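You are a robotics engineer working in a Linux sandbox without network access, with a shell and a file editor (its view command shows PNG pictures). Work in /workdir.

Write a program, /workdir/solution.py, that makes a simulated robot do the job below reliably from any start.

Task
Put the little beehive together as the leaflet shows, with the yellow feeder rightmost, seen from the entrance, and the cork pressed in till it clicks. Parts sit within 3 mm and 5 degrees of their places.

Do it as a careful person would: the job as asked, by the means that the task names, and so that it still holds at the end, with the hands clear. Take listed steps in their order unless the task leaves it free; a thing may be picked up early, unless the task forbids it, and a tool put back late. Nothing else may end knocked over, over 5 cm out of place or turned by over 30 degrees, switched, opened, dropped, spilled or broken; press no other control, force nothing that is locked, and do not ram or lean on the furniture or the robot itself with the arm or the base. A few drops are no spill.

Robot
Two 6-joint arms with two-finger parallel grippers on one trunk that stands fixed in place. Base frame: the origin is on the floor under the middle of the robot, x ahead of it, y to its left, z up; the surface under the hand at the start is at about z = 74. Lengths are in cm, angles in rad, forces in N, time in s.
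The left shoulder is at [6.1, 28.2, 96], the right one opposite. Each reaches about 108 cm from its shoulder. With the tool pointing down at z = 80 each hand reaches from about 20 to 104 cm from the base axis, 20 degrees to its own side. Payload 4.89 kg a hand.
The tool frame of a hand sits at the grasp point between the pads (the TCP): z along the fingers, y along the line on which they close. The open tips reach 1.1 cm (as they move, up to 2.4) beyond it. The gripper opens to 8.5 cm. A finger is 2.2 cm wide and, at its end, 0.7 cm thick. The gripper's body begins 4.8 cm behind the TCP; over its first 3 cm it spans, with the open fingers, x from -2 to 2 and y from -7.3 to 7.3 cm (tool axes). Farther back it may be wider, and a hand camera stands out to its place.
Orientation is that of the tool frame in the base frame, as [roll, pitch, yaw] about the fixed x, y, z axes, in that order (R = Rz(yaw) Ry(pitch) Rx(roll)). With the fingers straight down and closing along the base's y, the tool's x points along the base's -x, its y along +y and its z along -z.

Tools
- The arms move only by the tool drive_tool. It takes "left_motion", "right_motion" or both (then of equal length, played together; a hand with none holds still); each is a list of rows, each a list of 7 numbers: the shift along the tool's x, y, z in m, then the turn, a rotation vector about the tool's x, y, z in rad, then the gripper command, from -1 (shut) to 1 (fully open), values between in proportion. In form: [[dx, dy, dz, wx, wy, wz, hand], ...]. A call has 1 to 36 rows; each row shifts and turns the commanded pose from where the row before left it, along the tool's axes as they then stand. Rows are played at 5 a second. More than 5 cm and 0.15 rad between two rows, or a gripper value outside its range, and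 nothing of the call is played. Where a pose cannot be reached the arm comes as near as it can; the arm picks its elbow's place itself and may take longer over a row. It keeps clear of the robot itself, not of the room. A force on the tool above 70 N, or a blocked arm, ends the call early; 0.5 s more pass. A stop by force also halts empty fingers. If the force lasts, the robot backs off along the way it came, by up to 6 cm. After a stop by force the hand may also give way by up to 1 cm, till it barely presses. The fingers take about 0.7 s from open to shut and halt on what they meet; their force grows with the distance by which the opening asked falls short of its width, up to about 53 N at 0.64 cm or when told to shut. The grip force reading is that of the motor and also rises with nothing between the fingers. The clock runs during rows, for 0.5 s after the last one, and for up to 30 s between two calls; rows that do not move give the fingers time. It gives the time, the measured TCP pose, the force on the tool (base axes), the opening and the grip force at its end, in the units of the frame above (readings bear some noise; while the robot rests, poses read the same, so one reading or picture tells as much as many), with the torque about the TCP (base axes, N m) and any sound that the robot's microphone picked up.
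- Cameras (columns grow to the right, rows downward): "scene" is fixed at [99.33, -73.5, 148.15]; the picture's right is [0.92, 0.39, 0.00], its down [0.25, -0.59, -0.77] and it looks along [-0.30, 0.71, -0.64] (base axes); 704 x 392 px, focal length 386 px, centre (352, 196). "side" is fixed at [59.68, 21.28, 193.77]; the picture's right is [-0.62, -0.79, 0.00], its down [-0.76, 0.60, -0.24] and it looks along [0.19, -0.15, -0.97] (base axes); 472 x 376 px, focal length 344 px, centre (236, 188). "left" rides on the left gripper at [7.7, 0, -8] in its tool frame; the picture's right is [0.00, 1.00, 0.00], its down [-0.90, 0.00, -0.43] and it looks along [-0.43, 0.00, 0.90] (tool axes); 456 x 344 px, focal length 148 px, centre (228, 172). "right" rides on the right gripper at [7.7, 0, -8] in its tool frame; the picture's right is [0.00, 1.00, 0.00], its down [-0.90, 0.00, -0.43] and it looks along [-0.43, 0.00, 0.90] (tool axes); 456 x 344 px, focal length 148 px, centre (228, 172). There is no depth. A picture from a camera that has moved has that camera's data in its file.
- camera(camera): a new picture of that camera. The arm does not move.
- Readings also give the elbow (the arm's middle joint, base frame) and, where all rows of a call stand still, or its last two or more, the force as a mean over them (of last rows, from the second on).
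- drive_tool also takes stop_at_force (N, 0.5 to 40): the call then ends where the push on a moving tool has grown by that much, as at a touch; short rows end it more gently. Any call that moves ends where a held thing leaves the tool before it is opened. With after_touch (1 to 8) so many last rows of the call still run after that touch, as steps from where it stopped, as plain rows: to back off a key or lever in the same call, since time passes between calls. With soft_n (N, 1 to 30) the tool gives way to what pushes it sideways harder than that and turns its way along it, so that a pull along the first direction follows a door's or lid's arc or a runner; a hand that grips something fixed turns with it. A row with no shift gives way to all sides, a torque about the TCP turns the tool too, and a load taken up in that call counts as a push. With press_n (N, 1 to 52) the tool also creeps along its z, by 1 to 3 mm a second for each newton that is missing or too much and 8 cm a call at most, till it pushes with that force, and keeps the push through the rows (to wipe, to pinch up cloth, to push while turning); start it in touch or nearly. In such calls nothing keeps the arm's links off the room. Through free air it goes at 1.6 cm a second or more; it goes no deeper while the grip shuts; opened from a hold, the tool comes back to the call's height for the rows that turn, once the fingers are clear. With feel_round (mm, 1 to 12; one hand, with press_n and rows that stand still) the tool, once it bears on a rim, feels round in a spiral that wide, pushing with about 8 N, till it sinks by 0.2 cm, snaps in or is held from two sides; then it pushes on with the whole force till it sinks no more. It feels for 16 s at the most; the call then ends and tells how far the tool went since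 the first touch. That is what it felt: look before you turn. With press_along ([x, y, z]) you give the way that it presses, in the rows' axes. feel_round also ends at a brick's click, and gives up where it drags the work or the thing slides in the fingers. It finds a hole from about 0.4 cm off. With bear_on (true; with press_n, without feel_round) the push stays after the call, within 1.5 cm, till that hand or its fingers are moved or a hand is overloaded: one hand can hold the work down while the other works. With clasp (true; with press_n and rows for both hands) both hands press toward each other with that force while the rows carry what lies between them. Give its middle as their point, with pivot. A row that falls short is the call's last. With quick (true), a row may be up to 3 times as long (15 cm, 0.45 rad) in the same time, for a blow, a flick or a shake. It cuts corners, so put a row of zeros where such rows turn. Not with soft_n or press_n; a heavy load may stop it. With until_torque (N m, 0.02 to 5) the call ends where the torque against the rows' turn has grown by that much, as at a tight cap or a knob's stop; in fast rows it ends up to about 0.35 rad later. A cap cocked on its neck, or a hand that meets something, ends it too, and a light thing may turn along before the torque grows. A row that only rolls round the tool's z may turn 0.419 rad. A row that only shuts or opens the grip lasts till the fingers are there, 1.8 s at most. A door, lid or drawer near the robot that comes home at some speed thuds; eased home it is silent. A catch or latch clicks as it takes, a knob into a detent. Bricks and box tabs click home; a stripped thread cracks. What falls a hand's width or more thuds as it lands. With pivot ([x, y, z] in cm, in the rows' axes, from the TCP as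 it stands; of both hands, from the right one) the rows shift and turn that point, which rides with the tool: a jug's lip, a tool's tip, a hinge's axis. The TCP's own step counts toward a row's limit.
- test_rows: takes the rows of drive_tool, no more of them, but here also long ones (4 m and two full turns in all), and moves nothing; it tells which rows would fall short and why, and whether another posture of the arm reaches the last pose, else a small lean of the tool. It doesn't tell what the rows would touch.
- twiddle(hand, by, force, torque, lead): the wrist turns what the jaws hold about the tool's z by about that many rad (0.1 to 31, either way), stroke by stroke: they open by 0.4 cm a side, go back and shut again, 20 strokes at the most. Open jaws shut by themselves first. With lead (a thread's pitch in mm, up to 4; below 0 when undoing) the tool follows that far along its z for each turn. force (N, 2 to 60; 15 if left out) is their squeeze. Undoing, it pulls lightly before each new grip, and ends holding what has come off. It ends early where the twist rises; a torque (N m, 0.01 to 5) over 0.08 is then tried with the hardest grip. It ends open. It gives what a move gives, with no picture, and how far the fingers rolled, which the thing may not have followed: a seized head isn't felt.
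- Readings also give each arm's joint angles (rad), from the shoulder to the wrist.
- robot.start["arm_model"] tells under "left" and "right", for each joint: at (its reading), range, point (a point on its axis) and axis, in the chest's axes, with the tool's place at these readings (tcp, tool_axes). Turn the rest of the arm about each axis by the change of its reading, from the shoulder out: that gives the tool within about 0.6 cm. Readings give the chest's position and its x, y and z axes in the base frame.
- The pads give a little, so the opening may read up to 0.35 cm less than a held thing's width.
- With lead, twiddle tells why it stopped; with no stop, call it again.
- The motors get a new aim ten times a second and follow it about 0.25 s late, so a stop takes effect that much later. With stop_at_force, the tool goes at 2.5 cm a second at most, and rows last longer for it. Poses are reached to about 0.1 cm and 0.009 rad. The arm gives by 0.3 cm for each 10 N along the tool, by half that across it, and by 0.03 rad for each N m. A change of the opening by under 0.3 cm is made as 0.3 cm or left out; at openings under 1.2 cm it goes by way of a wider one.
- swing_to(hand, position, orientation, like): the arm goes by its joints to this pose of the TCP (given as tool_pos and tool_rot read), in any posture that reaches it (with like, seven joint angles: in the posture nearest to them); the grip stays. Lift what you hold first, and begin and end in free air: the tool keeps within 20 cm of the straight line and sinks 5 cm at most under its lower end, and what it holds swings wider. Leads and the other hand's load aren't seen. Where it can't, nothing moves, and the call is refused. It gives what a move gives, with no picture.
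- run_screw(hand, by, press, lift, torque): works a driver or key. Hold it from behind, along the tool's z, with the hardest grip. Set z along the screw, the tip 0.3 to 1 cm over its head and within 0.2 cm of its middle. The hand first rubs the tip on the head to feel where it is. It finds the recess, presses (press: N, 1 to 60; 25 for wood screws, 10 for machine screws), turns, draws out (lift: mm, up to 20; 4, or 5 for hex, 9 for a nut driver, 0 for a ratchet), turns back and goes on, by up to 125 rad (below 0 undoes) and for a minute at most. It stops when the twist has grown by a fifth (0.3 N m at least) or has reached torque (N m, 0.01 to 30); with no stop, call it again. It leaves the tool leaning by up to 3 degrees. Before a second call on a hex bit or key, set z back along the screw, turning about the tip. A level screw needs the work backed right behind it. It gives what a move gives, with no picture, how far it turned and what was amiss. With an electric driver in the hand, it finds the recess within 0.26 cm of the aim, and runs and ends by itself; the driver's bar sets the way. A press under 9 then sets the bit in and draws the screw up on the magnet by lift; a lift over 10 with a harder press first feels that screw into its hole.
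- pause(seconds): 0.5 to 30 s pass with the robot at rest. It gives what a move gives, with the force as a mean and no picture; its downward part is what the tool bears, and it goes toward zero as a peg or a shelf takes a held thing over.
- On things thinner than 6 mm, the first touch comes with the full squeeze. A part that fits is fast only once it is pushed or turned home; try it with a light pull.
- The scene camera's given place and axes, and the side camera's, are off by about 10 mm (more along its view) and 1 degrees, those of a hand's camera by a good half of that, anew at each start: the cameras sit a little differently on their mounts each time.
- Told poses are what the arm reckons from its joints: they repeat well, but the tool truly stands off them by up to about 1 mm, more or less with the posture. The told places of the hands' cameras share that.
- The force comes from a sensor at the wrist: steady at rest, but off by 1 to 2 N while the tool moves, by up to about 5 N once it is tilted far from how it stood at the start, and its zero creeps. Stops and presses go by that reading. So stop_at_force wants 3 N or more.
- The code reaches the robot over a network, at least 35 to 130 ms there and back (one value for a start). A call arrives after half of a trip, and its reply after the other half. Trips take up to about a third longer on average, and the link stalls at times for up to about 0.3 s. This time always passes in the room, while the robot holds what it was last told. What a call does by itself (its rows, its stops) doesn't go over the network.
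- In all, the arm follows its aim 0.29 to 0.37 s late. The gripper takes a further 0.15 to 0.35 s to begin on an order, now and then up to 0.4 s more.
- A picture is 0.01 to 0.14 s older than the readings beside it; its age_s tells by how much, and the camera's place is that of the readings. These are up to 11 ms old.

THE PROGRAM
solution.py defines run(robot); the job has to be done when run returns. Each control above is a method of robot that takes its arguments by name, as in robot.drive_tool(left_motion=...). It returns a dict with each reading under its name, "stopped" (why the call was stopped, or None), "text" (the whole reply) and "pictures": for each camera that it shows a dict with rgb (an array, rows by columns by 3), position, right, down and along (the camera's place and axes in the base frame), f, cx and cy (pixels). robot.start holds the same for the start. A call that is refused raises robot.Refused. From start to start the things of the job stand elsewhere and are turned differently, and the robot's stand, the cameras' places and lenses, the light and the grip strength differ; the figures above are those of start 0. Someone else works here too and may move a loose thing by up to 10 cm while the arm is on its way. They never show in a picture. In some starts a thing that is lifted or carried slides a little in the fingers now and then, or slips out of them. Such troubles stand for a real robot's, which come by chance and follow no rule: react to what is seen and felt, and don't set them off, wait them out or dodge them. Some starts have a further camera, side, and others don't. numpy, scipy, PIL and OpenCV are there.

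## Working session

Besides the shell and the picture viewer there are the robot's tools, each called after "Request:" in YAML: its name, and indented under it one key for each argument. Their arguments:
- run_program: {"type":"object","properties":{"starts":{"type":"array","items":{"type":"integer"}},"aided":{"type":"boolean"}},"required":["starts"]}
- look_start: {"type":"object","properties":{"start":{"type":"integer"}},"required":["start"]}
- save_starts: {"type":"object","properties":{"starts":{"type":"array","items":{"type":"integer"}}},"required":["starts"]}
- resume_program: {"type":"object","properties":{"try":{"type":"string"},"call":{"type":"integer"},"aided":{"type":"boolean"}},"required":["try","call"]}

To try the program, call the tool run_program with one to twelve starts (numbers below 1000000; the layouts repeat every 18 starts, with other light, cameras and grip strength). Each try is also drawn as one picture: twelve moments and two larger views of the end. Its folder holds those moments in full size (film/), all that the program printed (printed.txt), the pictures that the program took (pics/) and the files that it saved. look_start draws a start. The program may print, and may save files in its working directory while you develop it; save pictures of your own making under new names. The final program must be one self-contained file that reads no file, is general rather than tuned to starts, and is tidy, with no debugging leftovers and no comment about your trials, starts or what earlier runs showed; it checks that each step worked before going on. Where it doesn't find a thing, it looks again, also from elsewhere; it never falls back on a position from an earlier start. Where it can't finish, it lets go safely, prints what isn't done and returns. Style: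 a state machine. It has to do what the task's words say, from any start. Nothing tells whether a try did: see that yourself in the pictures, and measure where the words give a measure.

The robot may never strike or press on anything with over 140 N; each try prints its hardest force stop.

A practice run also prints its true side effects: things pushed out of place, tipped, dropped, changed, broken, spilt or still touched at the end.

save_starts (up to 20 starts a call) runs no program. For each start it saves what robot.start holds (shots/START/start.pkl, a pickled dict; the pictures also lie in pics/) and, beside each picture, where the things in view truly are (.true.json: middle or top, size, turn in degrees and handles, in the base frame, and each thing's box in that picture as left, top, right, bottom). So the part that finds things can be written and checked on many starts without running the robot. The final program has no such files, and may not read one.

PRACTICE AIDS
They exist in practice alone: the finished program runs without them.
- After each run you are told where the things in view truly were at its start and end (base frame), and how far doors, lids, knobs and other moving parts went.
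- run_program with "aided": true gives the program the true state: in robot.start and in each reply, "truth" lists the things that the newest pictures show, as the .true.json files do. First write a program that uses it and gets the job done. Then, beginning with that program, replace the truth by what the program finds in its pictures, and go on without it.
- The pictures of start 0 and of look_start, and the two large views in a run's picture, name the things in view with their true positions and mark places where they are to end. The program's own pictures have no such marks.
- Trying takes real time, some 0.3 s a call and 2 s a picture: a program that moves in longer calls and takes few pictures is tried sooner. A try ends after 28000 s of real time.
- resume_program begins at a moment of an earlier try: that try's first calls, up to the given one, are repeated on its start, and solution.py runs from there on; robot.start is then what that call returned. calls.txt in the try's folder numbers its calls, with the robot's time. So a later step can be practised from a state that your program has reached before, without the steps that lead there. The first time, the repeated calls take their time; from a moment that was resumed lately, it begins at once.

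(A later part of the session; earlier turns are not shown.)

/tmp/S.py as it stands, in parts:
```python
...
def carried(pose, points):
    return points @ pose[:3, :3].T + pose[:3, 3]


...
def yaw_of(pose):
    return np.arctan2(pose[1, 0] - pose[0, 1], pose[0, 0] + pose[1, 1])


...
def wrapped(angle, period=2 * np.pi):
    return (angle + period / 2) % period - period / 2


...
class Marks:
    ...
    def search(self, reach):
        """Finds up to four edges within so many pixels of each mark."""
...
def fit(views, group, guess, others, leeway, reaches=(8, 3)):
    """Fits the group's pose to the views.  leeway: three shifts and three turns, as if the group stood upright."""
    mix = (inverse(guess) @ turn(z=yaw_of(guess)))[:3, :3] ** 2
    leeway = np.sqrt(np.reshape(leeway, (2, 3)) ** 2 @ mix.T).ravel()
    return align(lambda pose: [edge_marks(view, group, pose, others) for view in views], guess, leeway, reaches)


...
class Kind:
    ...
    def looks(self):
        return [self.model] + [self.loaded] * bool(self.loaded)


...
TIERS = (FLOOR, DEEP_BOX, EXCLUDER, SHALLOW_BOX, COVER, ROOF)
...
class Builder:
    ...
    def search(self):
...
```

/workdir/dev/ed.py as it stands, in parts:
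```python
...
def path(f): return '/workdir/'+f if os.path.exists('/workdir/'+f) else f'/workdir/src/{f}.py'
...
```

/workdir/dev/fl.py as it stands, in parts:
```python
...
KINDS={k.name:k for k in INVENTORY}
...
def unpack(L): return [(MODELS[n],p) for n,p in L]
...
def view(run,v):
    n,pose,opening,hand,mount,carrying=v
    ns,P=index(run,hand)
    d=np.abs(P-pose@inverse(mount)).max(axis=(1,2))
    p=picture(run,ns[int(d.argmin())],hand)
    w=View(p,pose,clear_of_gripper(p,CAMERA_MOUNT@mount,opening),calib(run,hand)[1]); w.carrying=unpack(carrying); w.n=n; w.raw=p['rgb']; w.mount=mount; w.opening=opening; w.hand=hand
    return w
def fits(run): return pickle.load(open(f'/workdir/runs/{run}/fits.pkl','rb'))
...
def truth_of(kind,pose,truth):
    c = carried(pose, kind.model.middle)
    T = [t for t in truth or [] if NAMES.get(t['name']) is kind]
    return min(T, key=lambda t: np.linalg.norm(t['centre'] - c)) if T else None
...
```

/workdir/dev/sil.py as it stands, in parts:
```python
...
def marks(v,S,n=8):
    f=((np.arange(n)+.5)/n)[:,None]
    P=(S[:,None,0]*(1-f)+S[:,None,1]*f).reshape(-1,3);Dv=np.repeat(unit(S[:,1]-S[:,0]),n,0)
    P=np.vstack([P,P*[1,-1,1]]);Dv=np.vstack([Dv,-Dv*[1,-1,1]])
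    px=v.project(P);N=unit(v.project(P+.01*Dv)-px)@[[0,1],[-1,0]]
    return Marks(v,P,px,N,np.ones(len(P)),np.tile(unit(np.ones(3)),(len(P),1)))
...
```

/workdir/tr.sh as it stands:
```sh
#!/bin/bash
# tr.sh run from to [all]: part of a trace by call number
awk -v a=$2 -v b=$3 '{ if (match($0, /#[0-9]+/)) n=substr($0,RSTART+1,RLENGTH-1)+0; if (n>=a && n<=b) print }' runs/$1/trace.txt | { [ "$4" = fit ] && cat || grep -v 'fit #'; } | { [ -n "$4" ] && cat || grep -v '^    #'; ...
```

```bash
cd /workdir && ls runs | sed 's/_start.*//' | uniq -c | tail -8; cat > dev/h1.py <<'E'
"""hive fits where tight and wide disagree"""
from fl import *
import re
rows=[]
for run in sorted(os.listdir('/workdir/runs')):
    if run[:3]<'026' or not os.path.exists(f'/workdir/runs/{run}/fits.pkl'): continue
    try: F=fits(run)
    except Exception as e: print(run,e); continue
    st={}; cur=None; n=0; marks=[]
    for l in open(f'/workdir/runs/{run}/trace.txt'):
        m=re.match(r'([A-Z_]+) #(\d+)',l)
        if m: marks.append((int(m[2]),m[1]))
    def state(n):
        s=[x for k,x in marks if k<n]; return s[-1] if s else ''
    for a,b in zip(F,F[1:]):
        if a['reaches']==(3,2) and b['reaches']==(12,5,2) and a['leeway'] is not None and a['n']==b['n'] and a['group'][0][0]==b['group'][0][0] and a['truth']:
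            kind=KINDS[a['group'][0][0]]
            if kind not in TIERS or abs(a['leeway'][3]-0.001)>1e-6: continue
            t=truth_of(kind,a['pose'],a['truth'])
            if t is None: continue
            mid=kind.model.middle
            ea,eb,eg=[np.linalg.norm((carried(p,mid)-t['centre'])[:2]) for p in (a['pose'],b['pose'],a['guess'])]
            d=np.linalg.norm((a['pose']-b['pose'])[:2,3])
            rows.append((run,a['n'],state(a['n']),kind.name,len(a['views']),a['leeway'][0],a['match'],b['match'],d,eg,ea,eb,t['tilt']))
pickle.dump(rows,open('/tmp/h1.pkl','wb'))
print(len(rows))
for r in rows:
    if r[7]-r[6]>0.06 and r[8]>0.3 or min(r[10],9)>0.45 and r[7]-r[6]<=0.1: print(*[f'{x:.2f}' if isinstance(x,float) else x for x in r], 'WIDE' if r[7]-r[6]>0.1 else 'tight', 'BAD' if (r[11] if r[7]-r[6]>0.1 else r[10])>0.45 else '')
E
cd dev && export OMP_NUM_THREADS=1 OPENBLAS_NUM_THREADS=1 && python3 h1.py > /tmp/h1.txt; wc -l /tmp/h1.txt; head -1 /tmp/h1.txt; awk '{print $1}' /tmp/h1.txt | uniq -c
```

```text
      1 022
      1 023
      1 024
     12 025
     12 026
     12 027
     12 028
     12 029
402 /tmp/h1.txt
2997
      1 2997
     43 026_start72
      9 026_start73
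      2 026_start78
      3 026_start83
      1 027_start83
      2 027_start86
      1 027_start90
      2 028_start93
      2 028_start94
      1 028_start98
      2 029_start106
     37 029_start107
      2 029_start109
      1 029_start111
     34 029_start112
     31 029_start114
    228 029_start115
```

```bash
cd /workdir && grep -v "start72\|start115\|start107\|start112\|start114" /tmp/h1.txt; for s in 107 112 114; do grep start$s /tmp/h1.txt | head -12; done
```

```text
2997
026_start73 411 SEARCH shallow box 3 0.30 0.10 0.13 1.27 10.18 10.13 8.91 0 tight BAD
026_start73 417 SEARCH shallow box 3 0.30 0.07 0.09 0.78 10.18 9.95 9.21 0 tight BAD
026_start73 468 CARRY shallow box 1 0.30 0.07 0.07 0.34 10.18 10.15 9.97 0 tight BAD
026_start73 487 CARRY shallow box 1 0.30 0.06 0.07 0.62 10.18 10.21 9.68 0 tight BAD
026_start73 506 CARRY shallow box 1 0.30 0.07 0.07 0.21 10.18 10.13 10.29 0 tight BAD
026_start73 525 CARRY shallow box 1 0.30 0.09 0.09 0.21 10.18 10.18 9.98 0 tight BAD
026_start73 545 CARRY shallow box 1 0.30 0.08 0.08 0.52 10.18 10.23 10.48 0 tight BAD
026_start73 565 CARRY shallow box 1 0.30 0.08 0.08 0.66 10.18 10.19 9.78 0 tight BAD
026_start73 567 SEAT shallow box 1 0.10 0.79 0.88 0.36 0.14 0.02 0.37 0 tight 
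026_start78 400 SEAT shallow box 1 0.10 0.39 0.51 0.46 0.09 0.08 0.46 0 WIDE BAD
026_start78 420 CARRY inner cover 1 0.30 0.38 0.75 0.53 0.46 0.55 0.15 0 WIDE 
026_start83 573 SEARCH shallow box 3 0.30 0.33 0.33 0.01 1.48 1.73 1.74 0 tight BAD
026_start83 699 SEARCH inner cover 3 0.30 0.59 0.59 0.00 21.01 21.00 21.00 0 tight BAD
026_start83 711 SEARCH inner cover 3 0.30 0.00 0.00 0.00 21.00 21.00 21.00 0 tight BAD
027_start83 533 CARRY shallow box 1 0.30 0.27 0.46 0.32 0.15 0.27 0.12 0 WIDE 
027_start86 423 CARRY shallow box 1 0.30 0.39 0.80 0.55 0.65 0.55 0.03 0 WIDE 
027_start86 429 SEAT shallow box 1 0.10 0.40 0.61 0.51 0.04 0.06 0.46 0 WIDE BAD
027_start90 393 CARRY inner cover 1 0.30 0.42 0.77 0.43 0.24 0.40 0.03 0 WIDE 
028_start93 563 SEARCH inner cover 3 0.30 0.56 0.71 0.78 0.24 0.11 0.86 0 WIDE BAD
028_start93 580 SEARCH inner cover 3 0.30 0.29 0.51 0.47 0.24 0.13 0.34 0 WIDE 
028_start94 417 SEARCH shallow box 3 0.30 0.22 0.45 1.08 0.31 0.33 0.78 0 WIDE BAD
028_start94 447 SEARCH shallow box 3 0.30 0.18 0.60 0.64 0.78 0.59 0.05 0 WIDE 
028_start98 388 SEAT shallow box 1 0.10 0.30 0.43 0.61 0.04 0.05 0.56 0 WIDE BAD
029_start106 651 SEARCH inner cover 3 0.30 0.10 0.36 0.54 0.22 0.30 0.27 0 WIDE 
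029_start106 658 SEARCH inner cover 3 0.30 0.35 0.51 0.43 0.22 0.12 0.36 0 WIDE 
029_start109 432 SEARCH shallow box 3 0.30 0.45 0.56 0.40 0.04 0.33 0.17 0 WIDE 
029_start109 565 SEARCH inner cover 3 0.30 0.32 0.53 0.42 0.05 0.18 0.45 0 WIDE 
029_start111 226 SEAT queen excluder 1 0.10 0.71 0.82 0.32 0.05 0.05 0.37 0 WIDE 
029_start107 228 SEAT deep box 1 0.10 0.59 0.71 1.17 0.15 0.25 1.36 0 WIDE BAD
029_start107 232 SEAT deep box 1 0.10 0.73 0.73 0.80 1.36 1.37 2.17 0 tight BAD
029_start107 238 CHECK deep box 2 0.10 0.69 0.66 0.47 1.37 1.37 1.84 0 tight BAD
029_start107 280 SEAT queen excluder 1 0.10 0.63 0.71 0.64 0.11 0.16 0.48 2 tight 
029_start107 324 SEAT queen excluder 1 0.10 0.65 0.71 0.85 0.31 0.65 0.20 2 tight BAD
029_start107 328 SEAT queen excluder 1 0.10 0.63 0.67 0.92 0.73 0.81 0.12 2 tight BAD
029_start107 330 SEAT queen excluder 1 0.10 0.60 0.66 0.95 0.82 0.85 0.10 2 tight BAD
029_start107 334 SEAT queen excluder 1 0.10 0.54 0.55 0.01 0.87 0.86 0.86 2 tight BAD
029_start107 336 SEAT queen excluder 1 0.10 0.50 0.63 0.90 0.86 0.82 0.09 2 WIDE 
029_start107 420 SEAT queen excluder 1 0.10 0.49 0.55 0.55 0.38 0.47 0.09 2 tight BAD
029_start107 424 SEAT queen excluder 1 0.10 0.54 0.54 0.28 0.47 0.57 0.85 2 tight BAD
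029_start107 426 SEAT queen excluder 1 0.10 0.43 0.43 0.13 0.57 0.62 0.74 2 tight BAD
029_start112 258 SEAT deep box 1 0.10 0.39 0.48 0.31 0.12 0.12 0.43 0 tight 
029_start112 293 SEAT queen excluder 1 0.10 0.54 0.63 0.32 0.10 0.03 0.31 0 tight 
029_start112 303 SEAT queen excluder 1 0.10 0.67 0.70 0.44 0.43 0.56 0.65 0 tight BAD
029_start112 305 SEAT queen excluder 1 0.10 0.64 0.64 0.01 0.56 0.63 0.63 0 tight BAD
029_start112 309 SEAT queen excluder 1 0.10 0.60 0.60 0.00 0.62 0.83 0.83 0 tight BAD
029_start112 311 SEAT queen excluder 1 0.10 0.51 0.51 0.01 0.82 0.99 0.99 0 tight BAD
029_start112 315 SEAT queen excluder 1 0.10 0.60 0.60 0.50 0.99 1.03 1.15 0 tight BAD
029_start112 317 SEAT queen excluder 1 0.10 0.74 0.74 0.01 1.02 1.03 1.03 0 tight BAD
029_start112 321 SEAT queen excluder 1 0.10 0.69 0.73 0.39 1.02 1.34 1.40 0 tight BAD
029_start112 323 SEAT queen excluder 1 0.10 0.72 0.73 0.01 1.33 1.35 1.35 0 tight BAD
029_start112 327 SEAT queen excluder 1 0.10 0.65 0.71 0.27 1.36 1.57 1.62 0 tight BAD
029_start112 329 SEAT queen excluder 1 0.10 0.55 0.55 0.01 1.56 1.64 1.64 0 tight BAD
029_start114 410 SEAT deep box 1 0.10 0.67 0.72 0.23 0.33 0.46 0.69 0 tight BAD
029_start114 414 SEAT deep box 1 0.10 0.41 0.64 0.45 0.46 0.48 0.93 0 WIDE BAD
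029_start114 416 SEAT deep box 1 0.10 0.67 0.74 0.85 0.93 0.98 0.19 0 tight BAD
029_start114 420 SEAT deep box 1 0.10 0.36 0.26 0.42 0.98 0.95 1.16 0 tight BAD
029_start114 422 SEAT deep box 1 0.10 0.38 0.18 0.66 0.95 0.94 1.57 0 tight BAD
029_start114 426 SEAT deep box 1 0.10 0.42 0.48 0.41 0.94 1.07 1.46 0 tight BAD
029_start114 428 SEAT deep box 1 0.10 0.39 0.44 0.75 1.06 1.08 1.74 0 tight BAD
029_start114 432 SEAT deep box 1 0.10 0.42 0.25 0.51 1.08 1.15 1.54 0 tight BAD
029_start114 434 SEAT deep box 1 0.10 0.42 0.36 0.05 1.08 1.13 1.15 0 tight BAD
029_start114 438 SEAT deep box 1 0.10 0.40 0.27 0.62 1.13 1.14 1.68 0 tight BAD
029_start114 440 SEAT deep box 1 0.10 0.35 0.26 0.38 1.14 1.12 1.46 0 tight BAD
029_start114 444 SEAT deep box 1 0.10 0.39 0.25 0.44 1.14 1.14 1.00 0 tight BAD
```

```bash
cd /workdir && ./tr.sh 029_start112 280 312 | cut -c1-130; echo; ./tr.sh 029_start114 395 418 | cut -c1-130
```

```text
 locate shallow box True err [-0. 0.11 -0.05] yaw 0.4 tilt 0.2/0
GRASP #282 real 864
 locate shallow box True err [-0. 0.13 -0.02] yaw 0.4 tilt 0.4/0
 locate shallow box True err [-0. 0.12 -0.04] yaw 0.4 tilt 0.2/0
 hold [-0.01 0. 0.07 0. -0.09 0. ] err [-0.05 0.07 -0.06] yaw -0.2 tilt 0.4/0
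CARRY #288 real 871
 hold [-0. 0. 0.78 0. -0.09 0. ] err [ 0.13 -0.01 0.28] yaw -0.1 tilt 0.4/4
 hive [77.97 0.08 73.94 0.03 -0.01 90.31] err [ 0.07 0.07 -0.06] yaw 0.3 tilt 0.0/0
SEAT #292 real 878
 hold [-0. -0. 0.78 0. -0.09 0. ] err [ 0.07 -0. 0.24] yaw 0.4 tilt 0.1/5
 hive [77.91 0.03 73.93 -0. -0. 90.19] err [ 0.01 0.03 -0.07] yaw 0.2 tilt 0.0/0
 lower -0.5 [0.01 0.12] -> 0.89
 hold [-0. -0. 0.78 0. -0.09 0. ] err [0.05 0.05 0.27] yaw -0.0 tilt 0.3/5
 hive [77.7 -0.05 73.92 -0.01 -0.01 89.91] err [-0.3 -0.05 -0.08] yaw -0.1 tilt 0.0/0
 hold [-0. -0. 0.78 0. -0.09 0. ] err [0.13 0.03 0.29] yaw 0.5 tilt 0.0/5
 hive [77.57 0.01 73.92 -0. -0.01 90.41] err [-0.33 0.01 -0.08] yaw 0.4 tilt 0.0/0
 lower -0.5 [0.15 0.12] -> 0.88
 hold [-0. -0. 0.78 0. -0.09 0. ] err [0.18 0.02 0.25] yaw 0.1 tilt 0.5/4
 hive [77.45 -0.1 73.91 -0.02 -0.02 90.09] err [-0.55 -0.1 -0.09] yaw 0.1 tilt 0.0/0
 hold [-0. -0. 0.78 0. -0.09 0. ] err [0.13 0.05 0.32] yaw 0.1 tilt 0.1/4
 hive [77.38 -0.01 73.9 -0.02 -0.02 90.1 ] err [-0.63 -0.01 -0.1 ] yaw 0.1 tilt 0.0/0
 lower -0.5 [-0.13 0.12] -> 0.92
 hold [-0. -0. 0.78 0. -0.09 0. ] err [0.12 0.04 0.27] yaw 0.2 tilt 0.5/4
 hive [77.18 -0.01 73.91 -0.02 -0.02 90.12] err [-0.83 -0.01 -0.09] yaw 0.1 tilt 0.0/0
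 hold [-0. -0. 0.78 0. -0.09 0. ] err [0.1 0.02 0.29] yaw 0.1 tilt 0.3/5
 hive [77.02 0.05 73.92 -0. -0.01 90.13] err [-0.99 0.05 -0.08] yaw 0.1 tilt 0.0/0

 locate queen excluder True err [ 0.02 0.08 -0.05] yaw 0.1 tilt 0.3/0
 locate queen excluder True err [ 0.02 0.09 -0.07] yaw 0.1 tilt 0.2/0
 hold [ 0. -0. 0.02 0. -0.12 0. ] err [-0.08 0.1 -0.03] yaw -0.2 tilt 0.3/0
CARRY #399 real 1108
 hold [ 0. 0. 0.02 0. -0.12 -0. ] err [-0. 0.13 -0.07] yaw 0.1 tilt 0.1/0
 hive [77.74 0.47 73.9 -0.05 0.06 76.49] err [ 0.04 0.18 -0.05] yaw -0.5 tilt 0.1/0
SEAT #403 real 1116
 hold [ 0. -0. 0.02 -0. -0.12 -0. ] err [-0.01 0.11 0.01] yaw -0.4 tilt 0.2/0
 hive [77.84 0.45 73.9 -0.02 -0.01 77.05] err [ 0.13 0.15 -0.05] yaw 0.0 tilt 0.0/0
 lower -0.5 [-0.12 -0.12] -> 0.46
 hold [ 0. -0. 0.02 -0. -0.12 -0. ] err [ 0. 0.12 -0.05] yaw 0.1 tilt 0.1/0
 hive [78. 0.44 73.9 0.03 0.03 78. ] err [ 0.31 0.14 -0.05] yaw 1.0 tilt 0.0/0
 hold [ 0. -0. 0.02 -0. -0.12 0. ] err [ 0. 0.15 -0.04] yaw 0.1 tilt 0.1/0
 hive [78.12 0.5 73.91 0.01 0.01 78.77] err [ 0.42 0.2 -0.04] yaw 1.8 tilt 0.0/0
 lower -0.5 [ 0.02 -0.12] -> 0.62
 hold [ 0. -0. 0.02 -0. -0.12 0. ] err [-0.01 0.07 0.04] yaw -0.2 tilt 0.4/0
 hive [78.51 0.76 73.91 0. 0. 80.89] err [ 0.81 0.46 -0.04] yaw 3.9 tilt 0.0/0
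 hold [ 0. -0. 0.02 -0. -0.12 -0. ] err [-0.04 0.14 0.07] yaw -0.2 tilt 0.2/0
 hive [78.55 0.78 73.92 0.01 0.01 81.16] err [ 0.86 0.48 -0.03] yaw 4.2 tilt 0.0/0
```

```bash
cd /workdir && cat runs/029_start106/printed.txt | head -20; ./tr.sh 029_start106 0 2000 | grep -n "== feeder" | head -3;  cat runs/029_start114/printed.txt | head -20; ./tr.sh 029_start114 205 240 | cut -c1-130
```

```text
#92 DROP deep box in carry at [83.15, 8.39, 91.08]
#94 carry TROUBLE Trouble('the deep box left the fingers')
#109 found deep box [84.4 -0.1 83.2] up [0.01 0.07 1.  ] err [-0.07 -0.17  0.01] yaw -0.1 tilt 4.1/4
#230 DROP feeder in grasp at [70.39, 33.16, 98.81]
#232 grasp TROUBLE Trouble('the feeder left the fingers')
#241 found feeder [70.6 33.6 80.6] up [0.   0.01 1.  ] err [-0.05  0.07 -0.16] yaw -0.0 tilt 0.4/3
#332 seat TROUBLE Trouble("the feeder doesn't go into its place")
#484 carry TROUBLE Trouble('the shallow frame left the fingers')
#498 found shallow frame [ 81.6 -48.2  79.5] up [0.42 0.91 0.02] err [ 0.03 -0.07  0.04] yaw 25.2 tilt 88.7/89
#498 turn shallow frame to [ 95. -49.  79.] up [0.  1.  0.2] cost 7
#515 turn shallow frame to [ 90. -52.  74.] up [0. 0. 1.] cost 5
#595 carry TROUBLE Trouble('the inner cover left the fingers')
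#604 found inner cover [93.2 13.7 75.5] up [0. 0. 1.] err [-0.1  -0.17 -0.03] yaw -0.4 tilt 0.1/0
#637 DROP cork in carry at [69.1, -2.34, 107.39]
#639 carry TROUBLE Trouble('the cork left the fingers')
#736 found cork [68.7 25.7 75.5] up [ 0.99  0.11 -0.02] err [ 0.01 -0.07  0.  ] yaw 82.8 tilt 91.1/90
#736 turn cork to [85. 18. 75.] up [1.  0.  0.1] cost 9
#754 turn cork to [ 94. -20.  74.] up [0. 0. 1.] cost 5
The hive is built.
calls 827 real 2461
187:== feeder at [ 70.55 33.7 75.68 -0.19 -0.06 166.04] left lean 10 cant 0 pinch [0. 0. 8.8] w1.8 open 3.4/2.2 cost 1.3 -> hive [79.93 -1.03 78.33 -0.02 0.02 89.3 ] attempt 
203:== feeder at [ 70.54 33.54 75.74 0.17 0.53 167. ] left lean 10 cant 0 pinch [0. 0. 8.8] w1.8 open 3.4/2.2 cost 1.3 -> hive [79.93 -1.03 78.33 -0.02 0.02 89.3 ] attempt 3
295:== feeder at [ 95.69 27.89 74.11 -0.05 -0.18 104.91] left lean 10 cant 0 pinch [0. 1.8 8.8] w1.8 open 3.4/2.2 cost 1.6 -> hive [79.79 -0.88 78.3 -0.01 -0.05 90.24] attemp
#186 DROP feeder in carry at [78.81, 25.13, 100.65]
#188 carry TROUBLE Trouble('the feeder left the fingers')
#203 found feeder [69.  21.  77.4] up [-0.98 -0.21 -0.02] err [-0.08  0.14  0.07] yaw 84.5 tilt 91.4/92
#203 turn feeder to [107.  -3.  79.] up [ 0.  -1.   0.1] cost 10
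#222 turn feeder to [94. 40. 74.] up [0. 0. 1.] cost 5
#229 grasp TROUBLE Trouble("the feeder wasn't between the fingers")
#321 seat TROUBLE Trouble("the feeder doesn't go into its place")
#339 found feeder [93.8 42.3 79.4] up [0.02 1.   0.1 ] err [-0.14 -0.01  0.09] yaw 0.6 tilt 84.5/84
#346 turn feeder to [96. 48. 74.] up [0. 0. 1.] cost 5
#494 seat TROUBLE Trouble("the queen excluder doesn't go into its place")
#636 DROP shallow frame in carry at [74.14, -23.03, 102.91]
#638 carry TROUBLE Trouble('the shallow frame left the fingers')
#652 found shallow frame [ 90.2 -34.5  77.4] up [ 0.04 -0.01 -1.  ] err [0.14 0.35 0.06] yaw 25.0 tilt 177.4/180
#652 turn shallow frame to [67. 13. 79.] up [0.  1.  0.2] cost 11
#672 turn shallow frame to [72. 20. 74.] up [0. 0. 1.] cost 4
The hive is built.
calls 835 real 1993
 locate feeder True err [-0.16 0.27 0.09] yaw 83.7 tilt 91.1/92
GRASP #206 real 736
 locate feeder True err [-0.16 0.23 -0.04] yaw 83.7 tilt 91.6/92
 locate feeder True err [-0.15 0.25 -0.03] yaw 83.9 tilt 91.7/92
 hold [ 0.02 0. -0.08 0. 0.39 0. ] err [-0.13 0.27 0.08] yaw 85.7 tilt 91.8/92
CARRY #213 real 742
SET_DOWN #215 real 749
 hold [ 0.02 0. -0.08 0. 0.39 0. ] err [-0.07 0. 0.08] yaw 0.5 tilt 83.0/82
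 lower -0.5 -> 0.10
 misfit aside 0.09 proud 0.12
 locate feeder True err [-0.09 0.21 -0.06] yaw 0.4 tilt 84.3/84
CHOOSE #222 real 756
== feeder at [107.8 -3.11 78.75 -79.38 -33.49 36.72] left lean 30 cant 0 pinch [ 0. -3.6 8.3] w1.8 open 3.4/3.4 cost 5.2 -> table 
APPROACH #222 real 767
 locate feeder True err [-0. 0.06 -0.1 ] yaw 0.6 tilt 83.4/84
GRASP #226 real 775
 locate feeder True err [ 0.22 0.02 -0.02] yaw 2.4 tilt 2.4/84
 TROUBLE Trouble("the feeder wasn't between the fingers")
RECOVER #229 real 779
CHOOSE #230 real 780
== feeder at [104.79 0.01 74.39 -2.08 -1.26 47.38] left lean 40 cant 0 pinch [0. 1.8 8.8] w1.8 open 3.4/2.2 cost 4.9 -> hive [79.4
APPROACH #230 real 785
 locate feeder True err [ 0.45 0.02 -0.34] yaw 4.3 tilt 0.2/84
GRASP #232 real 789
 locate feeder True err [ 0.42 0.12 -0.39] yaw 4.5 tilt 0.4/84
 locate feeder True err [ 0.37 0.16 -0.31] yaw 4.6 tilt 0.4/84
 hold [-0.07 0. 0.01 -0. 0.04 -0. ] err [ 0.26 -0.14 -0.25] yaw -0.4 tilt 0.4/84
CARRY #239 real 801
```

```bash
cd /workdir && ./tr.sh 029_start112 278 296 all | cut -c1-170; ./tr.sh 029_start115 0 110 all | grep -A28 "== deep box" | cut -c1-170
```

```text
 #278 t512 r rows 8 [98.73, -40.88, 88.41] w 8.51 F [-1.0, -0.8, -0.5] T [0.08, -0.14, 0.03]
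 station [ 98.04 -40.13 74. ]
 FOUND shallow box [ 94.78 -47.4 73.93 0.05 0.06 149.45] err [-0.02 0.1 -0.07] yaw 0.5 tilt 0.1/0
CHOOSE #279 real 851
== shallow box at [ 94.78 -47.4 73.93 0.05 0.06 149.45] right lean 0 cant 0 pinch [8.2 0. 5.5] w1.2 open 3.0/3.0 cost 0.2 -> hive [ 78.09 0.13 90.76 -0.01 -0.04 -89.79] a
APPROACH #279 real 852
 #280 t543 r rows 12 [87.75, -43.23, 85.42] w 8.51 F [-0.2, 0.0, -0.2] T [0.02, -0.04, -0.01]
 #281 t545 r rows 2 [87.75, -43.23, 85.4] w 3.0 F [-0.4, 0.1, -0.2] T [0.01, -0.06, -0.01]
 locate shallow box True err [-0. 0.11 -0.05] yaw 0.4 tilt 0.2/0
GRASP #282 real 864
 #283 t546 r rows 2 [87.75, -43.22, 85.4] w 3.0 F [-0.4, 0.2, -0.5] T [-0.02, -0.07, -0.01]
 #284 t549 r rows 9 sf4 [87.76, -43.22, 82.05] w 3.0 F [-0.7, 0.4, 0.2] T [-0.06, -0.09, 0.0]
 locate shallow box True err [-0. 0.13 -0.02] yaw 0.4 tilt 0.4/0
 locate shallow box True err [-0. 0.12 -0.04] yaw 0.4 tilt 0.2/0
 #286 t551 r rows 2 [87.75, -43.22, 81.95] w 1.2 F [-0.6, 0.9, 0.3] T [-0.13, -0.12, 0.07]
 #287 t553 r rows 6 sf14 [87.69, -43.21, 84.05] w 1.2 F [-0.4, -0.2, -2.6] T [0.13, 0.09, -0.03]
 hold [-0.01 0. 0.07 0. -0.09 0. ] err [-0.05 0.07 -0.06] yaw -0.2 tilt 0.4/0
CARRY #288 real 871
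 #289 t558 r rows 21 [83.49, -10.99, 101.27] w 1.2 F [-0.4, 0.1, -2.3] T [-0.19, -0.07, -0.01]
 hold [-0. 0. 0.78 0. -0.09 0. ] err [ 0.13 -0.01 0.28] yaw -0.1 tilt 0.4/4
 hive [77.97 0.08 73.94 0.03 -0.01 90.31] err [ 0.07 0.07 -0.06] yaw 0.3 tilt 0.0/0
 #291 t560 r rows 2 [83.48, -11.04, 102.12] w 1.2 F [-0.3, 0.3, -2.6] T [-0.21, -0.05, -0.03]
 #292 t562 r rows 6 [78.04, -8.11, 101.99] w 1.2 F [-0.3, -0.2, -1.9] T [-0.13, -0.05, -0.02]
SEAT #292 real 878
 hold [-0. -0. 0.78 0. -0.09 0. ] err [ 0.07 -0. 0.24] yaw 0.4 tilt 0.1/5
 hive [77.91 0.03 73.93 -0. -0. 90.19] err [ 0.01 0.03 -0.07] yaw 0.2 tilt 0.0/0
 #294 t563 r rows 2 sf5.0 [78.01, -8.23, 102.03] w 1.2 F [0.1, 0.0, -2.1] T [-0.17, 0.0, -0.01]
 #295 t565 r rows 5 sf5.0 [78.05, -8.17, 100.42] w 1.2 F [-0.4, 0.4, -2.2] T [-0.23, -0.06, -0.01]
 #296 t566 r rows 9 sf5.0 [78.03, -8.17, 100.3] w 1.2 F [-0.2, 0.2, -1.1] T [-0.1, -0.11, -0.04]  TOUCH
 lower -0.5 [0.01 0.12] -> 0.89
== deep box at [94.82 43.05 74.11 0.4 0.09 6.28] left lean 0 cant 0 pinch [-8.2 0. 8.7] w1.2 open 3.0/3.0 cost 0.1 -> hive [ 83.95 6.51 77.3 -0.05 -0.01 -90.54] attempt 1
APPROACH #45 real 413
 #46 t98 r rows 20 [56.02, -46.26, 107.93] w 2.96 F [0.0, 1.1, -0.4] T [-0.14, 0.02, -0.01]
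 #47 t101 l rows 14 [86.73, 42.16, 88.84] w 8.53 F [-0.1, 0.4, 0.2] T [-0.08, -0.01, 0.02]
 #48 t103 l rows 2 [86.72, 42.17, 88.85] w 3.04 F [-0.6, 0.0, 0.5] T [-0.02, -0.09, 0.02]
 locate deep box True err [0.04 0. 0.11] yaw -0.4 tilt 0.1/0
GRASP #49 real 418
 #50 t104 l rows 2 [86.69, 42.0, 88.86] w 3.04 F [-0.7, 0.2, -0.1] T [-0.04, -0.1, 0.0]
 #51 t107 l rows 9 sf4 [86.73, 42.04, 85.33] w 3.04 F [-0.3, -0.1, 0.8] T [0.01, -0.04, 0.03]
 locate deep box True err [ 0.05 -0.03 0.13] yaw -0.5 tilt 0.1/0
 locate deep box True err [ 0.05 -0.01 0.12] yaw -0.4 tilt 0.2/0
 #53 t109 l rows 2 [86.72, 42.04, 85.34] w 1.19 F [-0.8, -0.2, 1.3] T [-0.05, 0.26, -0.04]
 #54 t111 l rows 6 sf14 [86.7, 42.02, 87.21] w 1.19 F [-0.1, -0.1, -3.1] T [-0.03, 0.21, -0.01]
 hold [ 0. -0. 0.03 -0. -0.2 0. ] err [ 0.02 -0.04 0.15] yaw -0.5 tilt 0.4/0
CARRY #55 real 425
 #56 t116 l rows 17 [89.3, 17.77, 91.12] w 1.33 F [1.6, 1.4, -2.5] T [0.16, -0.21, 0.23]
 hold [ 0. -0. 0.03 -0. -0.2 0. ] err [-0.84 -1.43 3.4 ] yaw -1.2 tilt 1.0/14
 hive [ 83.95 6.51 74.05 -0.05 -0.01 -90.54] err [7.35 5.73 0.05] yaw -3.5 tilt 0.0/0
 TROUBLE Trouble("the hive isn't seen where it stood")
RECOVER #57 real 431
CARRY #57 real 432
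 #58 t121 l rows 20 [91.94, 47.86, 87.04] w 1.19 F [-0.9, 0.8, -0.2] T [-0.06, -0.06, -0.05]
SET_DOWN #58 real 437
 hold [-0.01 -0. 0.86 -0. -0.2 -0. ] err [-0.35 -0.21 0.92] yaw -0.4 tilt 0.6/1
 #60 t122 l rows 2 sf5.0 [91.9, 47.95, 87.04] w 1.19 F [0.3, -0.2, -0.5] T [-0.15, 0.22, -0.05]
 #61 t124 l rows 9 sf5.0 [91.84, 47.98, 86.89] w 1.19 F [-0.7, 1.1, 0.9] T [-0.37, 0.06, -0.04]  TOUCH
 lower -0.5 -> 0.76
 misfit aside 0.13 proud 0.86
 #62 t125 l rows 2 [91.95, 47.95, 86.87] w 3.04 F [-0.2, -0.3, 0.4] T [0.04, -0.04, 0.01]
--
== deep box at [ 94.21 40.49 74.37 -1.17 -1.13 -75.24] left lean 10 cant 0 pinch [8.2 0. 8.7] w1.2 open 3.0/3.0 cost 0.2 -> hive [ 83.95 6.51 77.3 -0.05 -0.01 -90.54] att
APPROACH #72 real 456
 #73 t148 l rows 14 [95.78, 32.91, 89.45] w 8.53 F [-0.4, -0.2, -0.3] T [0.03, -0.07, 0.02]
 #74 t149 l rows 2 [95.78, 32.9, 89.46] w 3.04 F [-0.6, -0.1, -0.1] T [0.01, -0.1, 0.01]
 locate deep box True err [0.06 0.08 0.13] yaw 0.2 tilt 0.2/0
GRASP #75 real 460
 #76 t151 l rows 2 [96.26, 32.17, 89.51] w 3.04 F [-0.5, 0.2, 0.1] T [-0.02, -0.06, 0.01]
 #77 t154 l rows 11 sf4 [96.22, 32.3, 85.48] w 3.04 F [-0.2, -0.1, 0.9] T [0.02, -0.01, 0.03]
 locate deep box True err [0.05 0.07 0.16] yaw -0.0 tilt 0.2/0
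 locate deep box True err [0.06 0.07 0.15] yaw 0.1 tilt 0.2/0
 #79 t156 l rows 2 [96.22, 32.3, 85.5] w 1.19 F [-0.4, -0.8, 0.6] T [-0.05, -0.02, 0.06]
 #80 t158 l rows 6 sf14 [96.31, 32.28, 87.31] w 1.19 F [-0.1, 0.0, -3.2] T [-0.24, -0.07, 0.0]
 hold [ 0.07 0. 0.01 -0. 0.05 -0. ] err [ 0.08 -0.01 0.16] yaw -0.7 tilt 0.2/0
CARRY #81 real 468
 #82 t162 l rows 14 [89.42, 8.73, 91.14] w 1.19 F [0.1, 0.5, -2.7] T [-0.32, 0.03, -0.01]
 hold [ 0.07 0. 0.01 0. 0.05 -0. ] err [ 0.07 -0.05 0.11] yaw -0.6 tilt 0.2/0
 hive [ 83.95 6.51 74.05 -0.05 -0.01 -90.54] err [7.45 5.73 0.05] yaw -3.5 tilt 0.0/0
 #84 t164 l rows 8 [83.51, -1.68, 91.28] w 1.19 F [-0.1, 0.2, -3.2] T [-0.25, 0.0, 0.0]
SEAT #84 real 474
 hold [ 0.07 0. 0.01 0. 0.05 -0. ] err [ 0.05 -0. 0.19] yaw -0.5 tilt 0.2/0
 hive [ 83.95 6.51 74.05 -0.05 -0.01 -90.54] err [7.45 5.73 0.05] yaw -3.5 tilt 0.0/0
 #86 t166 l rows 2 sf5.0 [83.52, -1.66, 91.27] w 1.19 F [0.1, 0.3, -3.1] T [-0.27, 0.02, -0.01]
 #87 t167 l rows 5 sf5.0 [83.51, -1.71, 89.67] w 1.19 F [-0.1, -0.1, -2.1] T [-0.23, 0.01, 0.02]
 #88 t169 l rows 9 sf5.0 [83.48, -1.65, 89.29] w 1.19 F [-0.9, -0.5, -0.6] T [-0.15, -0.05, 0.02]  TOUCH
 lower -0.5 [0. 0.] -> 0.68
 hold [ 0.07 0. 0.01 -0. 0.05 -0. ] err [ 0.01 -0.02 0.18] yaw -0.5 tilt 0.4/0
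 hive [ 83.95 6.51 74.05 -0.05 -0.01 -90.54] err [7.45 5.73 0.05] yaw -3.5 tilt 0.0/0
 #90 t171 l rows 4 sf14 [83.47, -1.66, 90.19] w 1.19 F [-0.7, -0.3, -3.4] T [-0.2, -0.11, 0.01]
 hold [ 0.07 0. 0.01 -0. 0.05 -0. ] err [ 0.01 -0.03 0.18] yaw -0.6 tilt 0.3/0
```

```bash
cd /workdir && cat > dev/h2.py <<'E'
"""true tilt of held tiers by pinch"""
import re,glob,os
for run in sorted(os.listdir('/workdir/runs')):
    if run[:3]<'025' or not os.path.exists(f'/workdir/runs/{run}/trace.txt'): continue
    cur=None; seq=[]; n=0
    def flush():
        if cur and seq and (max(abs(a-b) for _,a,b in seq)>2.2): print(run[:3],run[9:],cur,[f'{z:.1f}:{a:.0f}/{b}' for z,a,b in seq[:5]])
    for l in open(f'/workdir/runs/{run}/trace.txt'):
        m=re.search(r'#(\d+)',l)
        if m: n=int(m[1])
        m=re.match(r'== (.*) at .*\] (left|right) lean (\d+) cant (\d+) pinch (\[.*?\])',l)
        if m: flush(); cur=f'#{n} {m[1]} lean {m[3]} cant {m[4]} '+re.sub(' +',' ',m[5]); seq=[]
        m=re.match(r' +hold \[(.*?)\].*tilt ([\d.]+)/(\d+)',l)
        if m: seq.append((float(m[1].split()[2]),float(m[2]),int(m[3])))
    flush()
E
python3 dev/h2.py | grep -v "frame\|feeder\|cork\|block"; python3 dev/h2.py | grep -c "frame\|feeder"; cat runs/02[5-9]*/trace.txt | grep -c "^== \(deep box\|shallow box\|queen\|inner\|hive\|roof\|floor\)"
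```

```text
026 77 #390 inner cover lean 20 cant 0 [ 0. -6.4 1.3] ['-0.0:0/0', '0.4:0/4', '0.4:0/3', '0.4:0/0']
027 92 #330 inner cover lean 20 cant 0 [-3.5 6.4 1.3] ['-0.1:0/0', '-0.1:0/5', '-0.1:0/5', '-0.1:1/0']
029 112 #279 shallow box lean 0 cant 0 [8.2 0. 5.5] ['0.1:0/0', '0.8:0/4', '0.8:0/5', '0.8:0/5', '0.8:0/5']
029 115 #45 deep box lean 0 cant 0 [-8.2 0. 8.7] ['0.0:0/0', '0.0:1/14', '0.9:1/1']
029 115 #552 deep box lean 10 cant 0 [ 8.2 -3.3 8.7] ['0.0:0/0', '0.0:0/1', '0.0:0/3', '0.0:0/3', '0.0:0/3']
21
300
```

```bash
cd /workdir && ./tr.sh 029_start106 241 275 | cut -c1-130; cat src/g_arm.py | sed -n 60,145p
```

```text
 locate deep rack True 
 station [70.49 33.59 85.28]
 FOUND feeder [ 70.54 33.54 75.74 0.17 0.53 167. ] err [-0.05 0.07 -0.16] yaw -0.0 tilt 0.4/3
CHOOSE #241 real 879
== feeder at [ 70.54 33.54 75.74 0.17 0.53 167. ] left lean 10 cant 0 pinch [0. 0. 8.8] w1.8 open 3.4/2.2 cost 1.3 -> hive [79.93 
APPROACH #241 real 880
 locate deep rack True 
 locate feeder True err [-0.01 0.25 -0.28] yaw -0.6 tilt 0.4/3
GRASP #244 real 891
 locate deep rack True 
 locate feeder True err [-0.03 0.23 -0.17] yaw -0.4 tilt 0.6/3
 locate deep rack True 
 locate feeder True err [-0.03 0.19 -0.18] yaw -0.3 tilt 0.5/3
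 hold [ 0.06 -0. -0.12 -0. -0.09 -0. ] err [ 0.06 0.22 -0.19] yaw 0.2 tilt 0.5/3
CARRY #250 real 899
 hold [ 0.06 -0. -0.12 -0. -0.09 -0. ] err [ 0.23 -0.04 -0.18] yaw -0.6 tilt 0.1/3
 hive [79.79 -6.35 74.1 -0.03 0.04 89.37] err [-0.21 -0.24 0.15] yaw -0.6 tilt 0.0/0
SEAT #253 real 905
 hold [ 0.06 -0. -0.12 -0. -0.09 -0. ] err [ 0.2 -0.02 -0.12] yaw -0.5 tilt 0.1/3
 hive [79.83 -6.27 74.13 -0.06 -0.06 89.46] err [-0.18 -0.17 0.18] yaw -0.5 tilt 0.1/0
 lower 2.8 -> 8.06
 hive [79.83 -6.27 74.11 0. -0.03 89.44] err [-0.17 -0.17 0.16] yaw -0.6 tilt 0.0/0
 lower -0.5 [0. 0.] -> 8.07
 hive [79.86 -6.28 74.1 -0. -0.03 89.47] err [-0.15 -0.18 0.15] yaw -0.5 tilt 0.0/0
 hold [ 0.06 -0. -0.12 -0. -0.09 -0. ] err [ 0.22 -0.04 -0.16] yaw 0.1 tilt 0.2/3
 hive [79.83 -6.27 74.12 -0.02 -0.03 89.36] err [-0.17 -0.17 0.17] yaw -0.6 tilt 0.0/0
 lower -0.5 [0. 0.14] -> 8.08
 hive [79.83 -6.27 74.11 -0.02 -0.05 89.46] err [-0.18 -0.17 0.16] yaw -0.5 tilt 0.0/0
 hold [ 0.06 -0. -0.12 -0. -0.09 -0. ] err [ 0.24 -0.06 -0.18] yaw -0.4 tilt 0.2/3
 hive [79.84 -6.27 74.13 -0.02 -0.04 89.46] err [-0.17 -0.18 0.18] yaw -0.5 tilt 0.0/0
 lower -0.5 [ 0. -0.14] -> 8.05
 hive [79.84 -6.29 74.11 -0.02 -0.04 89.41] err [-0.16 -0.19 0.16] yaw -0.6 tilt 0.0/0
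 hold [ 0.06 -0. -0.12 -0. -0.09 -0. ] err [ 0.2 -0.09 -0.14] yaw -0.5 tilt 0.2/3
 hive [79.86 -6.26 74.11 -0.04 -0.05 89.42] err [-0.15 -0.16 0.16] yaw -0.6 tilt 0.1/0
 lower -0.5 [0.14 0. ] -> 8.04
 hive [79.84 -6.27 74.1 -0.01 -0.03 89.4 ] err [-0.17 -0.17 0.15] yaw -0.6 tilt 0.0/0
        flatness = np.maximum(poses[..., 2, 2] + 0.64, 0)
        cost = (np.maximum(4 - slack, 0) / 2 + np.maximum(1.2 - slack, 0) * 2 + np.maximum(np.abs(roll) - 2.6, 0) * 2
                + np.maximum(inward, 0) * 3 + flatness * (2 + 12 * (1 + inward)))
        from_above = (poses[..., 2, 2] < -0.2) & (np.abs(poses[..., 2, 1]) < 0.75) & (inward < 0.55)
        off_forearm = (poses[..., :3, 2] * unit(links[..., 1, :] - links[..., 0, :])).sum(axis=-1) < 0.8
        return np.where((slack > LEAST_SLACK) & (np.abs(roll) < MOST_ROLL) & from_above & off_forearm, cost, np.inf)


class Skyline:
    """How high things stand over each square centimetre, for moving above them."""
    CORNER, SIZE = np.array([0, -120]), (160, 240)

    def __init__(self, things, headroom=0.0):
        self.tops = np.full(self.SIZE, TABLE_HEIGHT, np.float32)
        for thing in things:
            self.tops = np.maximum(self.tops, self.covered(thing.points) * np.float32(thing.points[:, 2].max()))
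        self.tops += headroom
        self.front = min(thing.points[:, 0].min() for thing in things) if things else 0
        self.grown = {room: cv2.dilate(self.tops, cv2.getStructuringElement(cv2.MORPH_ELLIPSE, (2 * room + 1,) * 2))
                      for room in (1, 2, 4, 5)}

    @classmethod
    def cells(cls, points):
        cells = np.clip(np.rint(points[..., :2] - cls.CORNER).astype(np.int32), 0, np.int32(cls.SIZE) - 1)
        return cells[..., 0], cells[..., 1]

    @classmethod
    def covered(cls, points):
        """The cells under the points' convex hull."""
        outline = cv2.convexHull(np.stack(cls.cells(points)[::-1], axis=1))
        return cv2.fillConvexPoly(np.zeros(cls.SIZE, np.uint8), outline, 1)

    def lacking(self, arm, body, poses, room=2):
        """How much each pose must rise for the body's points (in the tool frame) and the arm to pass with this room."""
        points = body @ poses[:, :3, :3].transpose(0, 2, 1) + poses[:, None, :3, 3]
        lack = []
        for grown, places, margin in ((room, points, 2.0), (room + 3, arm.postures(poses)[2], LINK_RADIUS + 1)):
            lack.append((self.grown[grown][self.cells(places)] + margin - places[..., 2]).max(axis=1))
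        return np.maximum(np.maximum(*lack), 0)


def arch(places, heights):
    """The lowest line without a dip that nowhere lies under these heights."""
    corners = []
    for x, y in zip(places, heights):
        while len(corners) > 1:
            (x0, y0), (x1, y1) = corners[-2:]
            if (y1 - y0) * (x - x0) > (y - y0) * (x1 - x0):
                break
            corners.pop()
        corners.append((x, y))
    return np.interp(places, *np.transpose(corners))


def route(arm, skyline, body, start, goal, room=2):
    """Poses from above the start to above the goal, over all that stands between; None if there is no way.

    They lie closest near the ends, where the hand is low among the things.  Where the straight way
    is out of reach, one that is pulled in toward the shoulder is tried.
    """
    shares = (1 - np.cos(np.linspace(0, np.pi, 61))) / 2
    least_slack = min(room * LEAST_SLACK / 4, arm.postures(start[None])[0][0] - 0.05)
    swing = yaw_of(goal @ inverse(start))
    tilt = rotation_vector(inverse(start) @ turn(z=-swing) @ goal)
    for pull, swing in itertools.product((0, 12, 24), (swing, swing - np.copysign(2 * np.pi, swing))):
        turned = np.clip((shares - 0.15) / 0.7, 0, 1) if pull else shares
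        poses = np.tile(np.eye(4), (len(shares), 1, 1))
        poses[:, :3, :3] = (Rotation.from_rotvec(np.outer(turned, swing * UP)).as_matrix() @ start[:3, :3]
                            @ Rotation.from_rotvec(np.outer(turned, tilt)).as_matrix())
        poses[:, :3, 3] = start[:3, 3] + np.outer(shares, goal[:3, 3] - start[:3, 3])
        pulled = pull * np.minimum(4 * np.minimum(shares, 1 - shares), 1)
        poses[:, :2, 3] -= pulled[:, None] * unit(poses[:, :2, 3] - arm.base[:2])
        poses[:, 0, 3] = np.maximum(poses[:, 0, 3], min(skyline.front + 6, start[0, 3], goal[0, 3]))
        if np.abs(np.unwrap(arm.postures(poses)[1])).max() < MOST_ROLL + 0.08:
            lack = skyline.lacking(arm, body, poses, room)
            lack[1:-1] = np.max([lack[:-2], lack[1:-1], lack[2:]], axis=0)
            poses[:, 2, 3] = arch(shares, poses[:, 2, 3] + lack)
            if arm.postures(poses)[0].min() > least_slack:
                return list(poses)
    return None


def body_points(opening, held=None):
    """Points all over the gripper and over the (model, place) that it holds, in the tool frame."""
    points = gripper(round(opening, 1)).points[::5]
    return points if held is None else np.vstack([points, carried(held[1], held[0].points[::2])])
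```

```bash
cd /workdir && cat > dev/h3.py <<'E'
"""strategies for the hive's pose while seating"""
from fl import *
import re
from multiprocessing import Pool
def job(run):
    F=fits(run); marks=[]; holds={}; n=0; kinds=[]
    for l in open(f'/workdir/runs/{run}/trace.txt'):
        m=re.search(r'#(\d+)',l)
        if m: n=int(m[1])
        m=re.match(r'([A-Z_]+) #(\d+)',l)
        if m: marks.append((int(m[2]),m[1]))
        m=re.match(r'== (.*) at ',l)
        if m: kinds.append((n,m[1]))
    H=[f for f in F if f['leeway'] is not None and f['reaches']==(3,2) and abs(f['leeway'][3]-0.001)<1e-6 and f['truth']]
    hold={f['n']:f for f in F if f['leeway'] is None and f['truth']}
    out=[]
    for (a,sa),(b,sb),(c,sc) in zip(marks,marks[1:],marks[2:]):
        if sa!='CARRY' or sb!='SEAT': continue
        side=[f for f in H if a<f['n']<=b]; looks=[f for f in H if b<f['n']<=c]
        if not side or not looks: continue
        name=[k for m,k in kinds if m<=a][-1]
        kind=KINDS[looks[0]['group'][0][0]]; anchor=looks[0]['guess']; sv=view(run,side[-1]['views'][0])
        for i,f in enumerate(looks[:8]):
            t=truth_of(kind,anchor,f['truth']); h=hold.get(f['n'])
            if t is None or h is None: continue
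            hk=KINDS[h['group'][0][0]]; th=truth_of(hk,h['pose'],h['truth'])
            if th is None: continue
            herr=(carried(h['pose'],hk.model.middle)-th['centre'])[:2]; hyaw=np.degrees(wrapped(yaw_of(h['pose'])-np.radians(th['yaw']),np.pi))
            def err(p):
                mid=kind.model.middle
                return np.r_[(carried(p,mid)-t['centre'])[:2]-herr, np.degrees(wrapped(yaw_of(p)-np.radians(t['yaw']),np.pi))-hyaw]
            v=view(run,f['views'][0]); g=unpack(f['group']); o=unpack(f['others'])
            tight=(0.1,0.1,0.033,0.001,0.001,0.01)
            one=fit([v],g,anchor,o,tight,(3,2)); two=fit([sv,v],g,anchor,o,tight,(3,2))
            w=[x for x in F if x['n']==f['n'] and x['reaches']==(12,5,2) and x['leeway'] is not None and x['group'][0][0]==f['group'][0][0]][0]
            cur=w['pose'] if w['match']-0.1>f['match'] else f['pose']
            out.append((run,f['n'],name,i,np.array([err(anchor),err(cur),err(one.pose),err(two.pose)]),th['tilt'],t['tilt']))
    return out
runs=[r for r in sorted(os.listdir('/workdir/runs')) if r[:3]>='027' and os.path.exists(f'/workdir/runs/{r}/fits.pkl') and r not in('029_start115','029_start107')]
with Pool(2) as p: R=sum(p.map(job,runs),[])
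pickle.dump(R,open('/tmp/h3.pkl','wb'))
for name in sorted({r[2] for r in R}):
    for lab,sel in (('first',lambda r:r[3]==0),('later',lambda r:r[3]>0)):
        E=np.array([r[4] for r in R if r[2]==name and sel(r) and r[5]<2])
        if len(E):
            d=np.linalg.norm(E[...,:2],axis=2)
            print(f'{name:15s} {lab} n{len(E):3d} rms',np.sqrt((d**2).mean(0)),'p90',np.percentile(d,90,axis=0),'max',d.max(0),'yaw',np.sqrt((E[...,2]**2).mean(0)))
E
cd dev && export OMP_NUM_THREADS=1 OPENBLAS_NUM_THREADS=1 && time python3 h3.py
```

```text
deep box        first n 30 rms [0.11 0.13 0.13 0.11] p90 [0.15 0.17 0.17 0.16] max [0.17 0.2  0.2  0.17] yaw [0.2  0.2  0.2  0.19]
deep box        later n 31 rms [0.1  0.12 0.11 0.1 ] p90 [0.15 0.16 0.15 0.14] max [0.16 0.28 0.27 0.17] yaw [0.35 0.37 0.39 0.35]
deep frame      first n 88 rms [0.1 0.1 0.1 0.1] p90 [0.15 0.15 0.15 0.14] max [0.22 0.26 0.26 0.23] yaw [0.37 0.37 0.37 0.37]
deep frame      later n 10 rms [0.12 0.12 0.12 0.12] p90 [0.15 0.15 0.15 0.16] max [0.17 0.17 0.17 0.16] yaw [0.34 0.36 0.35 0.35]
entrance block  first n 30 rms [0.09 0.09 0.09 0.09] p90 [0.13 0.16 0.16 0.13] max [0.21 0.18 0.18 0.2 ] yaw [0.23 0.24 0.24 0.23]
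entrance block  later n 62 rms [0.1 0.1 0.1 0.1] p90 [0.14 0.14 0.14 0.14] max [0.19 0.17 0.17 0.18] yaw [0.25 0.27 0.27 0.25]
feeder          first n 29 rms [0.11 0.11 0.11 0.1 ] p90 [0.17 0.17 0.17 0.16] max [0.2  0.18 0.18 0.18] yaw [0.37 0.37 0.37 0.36]
feeder          later n  4 rms [0.15 0.11 0.11 0.11] p90 [0.19 0.13 0.13 0.14] max [0.21 0.14 0.14 0.15] yaw [0.46 0.46 0.46 0.44]
inner cover     first n 23 rms [0.1  0.21 0.12 0.1 ] p90 [0.14 0.19 0.18 0.15] max [0.16 0.62 0.19 0.17] yaw [0.39 0.64 0.4  0.39]
inner cover     later n 25 rms [0.1  0.16 0.12 0.11] p90 [0.15 0.22 0.18 0.16] max [0.21 0.48 0.22 0.24] yaw [0.22 1.23 0.27 0.2 ]
queen excluder  first n 28 rms [0.1  0.14 0.11 0.1 ] p90 [0.14 0.15 0.15 0.14] max [0.2  0.47 0.2  0.2 ] yaw [0.33 0.41 0.41 0.34]
queen excluder  later n 35 rms [0.11 0.4  0.12 0.11] p90 [0.15 0.91 0.18 0.15] max [0.24 1.08 0.2  0.23] yaw [0.42 1.67 0.4  0.39]
roof            first n 23 rms [0.11 0.12 0.12 0.1 ] p90 [0.15 0.19 0.19 0.15] max [0.21 0.28 0.28 0.19] yaw [0.39 0.38 0.38 0.38]
roof            later n 23 rms [0.11 0.14 0.14 0.1 ] p90 [0.16 0.2  0.21 0.15] max [0.19 0.28 0.27 0.19] yaw [0.45 0.49 0.49 0.46]
shallow box     first n 28 rms [0.09 0.12 0.09 0.09] p90 [0.11 0.14 0.12 0.11] max [0.24 0.41 0.25 0.2 ] yaw [0.34 0.36 0.36 0.35]
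shallow box     later n 28 rms [0.08 0.14 0.13 0.08] p90 [0.12 0.22 0.21 0.13] max [0.17 0.27 0.23 0.17] yaw [0.32 0.33 0.3  0.32]
shallow frame   first n104 rms [0.11 0.11 0.11 0.11] p90 [0.17 0.15 0.15 0.15] max [0.33 0.3  0.3  0.32] yaw [0.47 0.48 0.48 0.48]
shallow frame   later n 25 rms [0.14 0.13 0.13 0.13] p90 [0.2  0.18 0.18 0.17] max [0.22 0.23 0.23 0.22] yaw [0.39 0.39 0.39 0.38]
real	1m25.859s
user	2m32.591s
sys	0m11.685s
```

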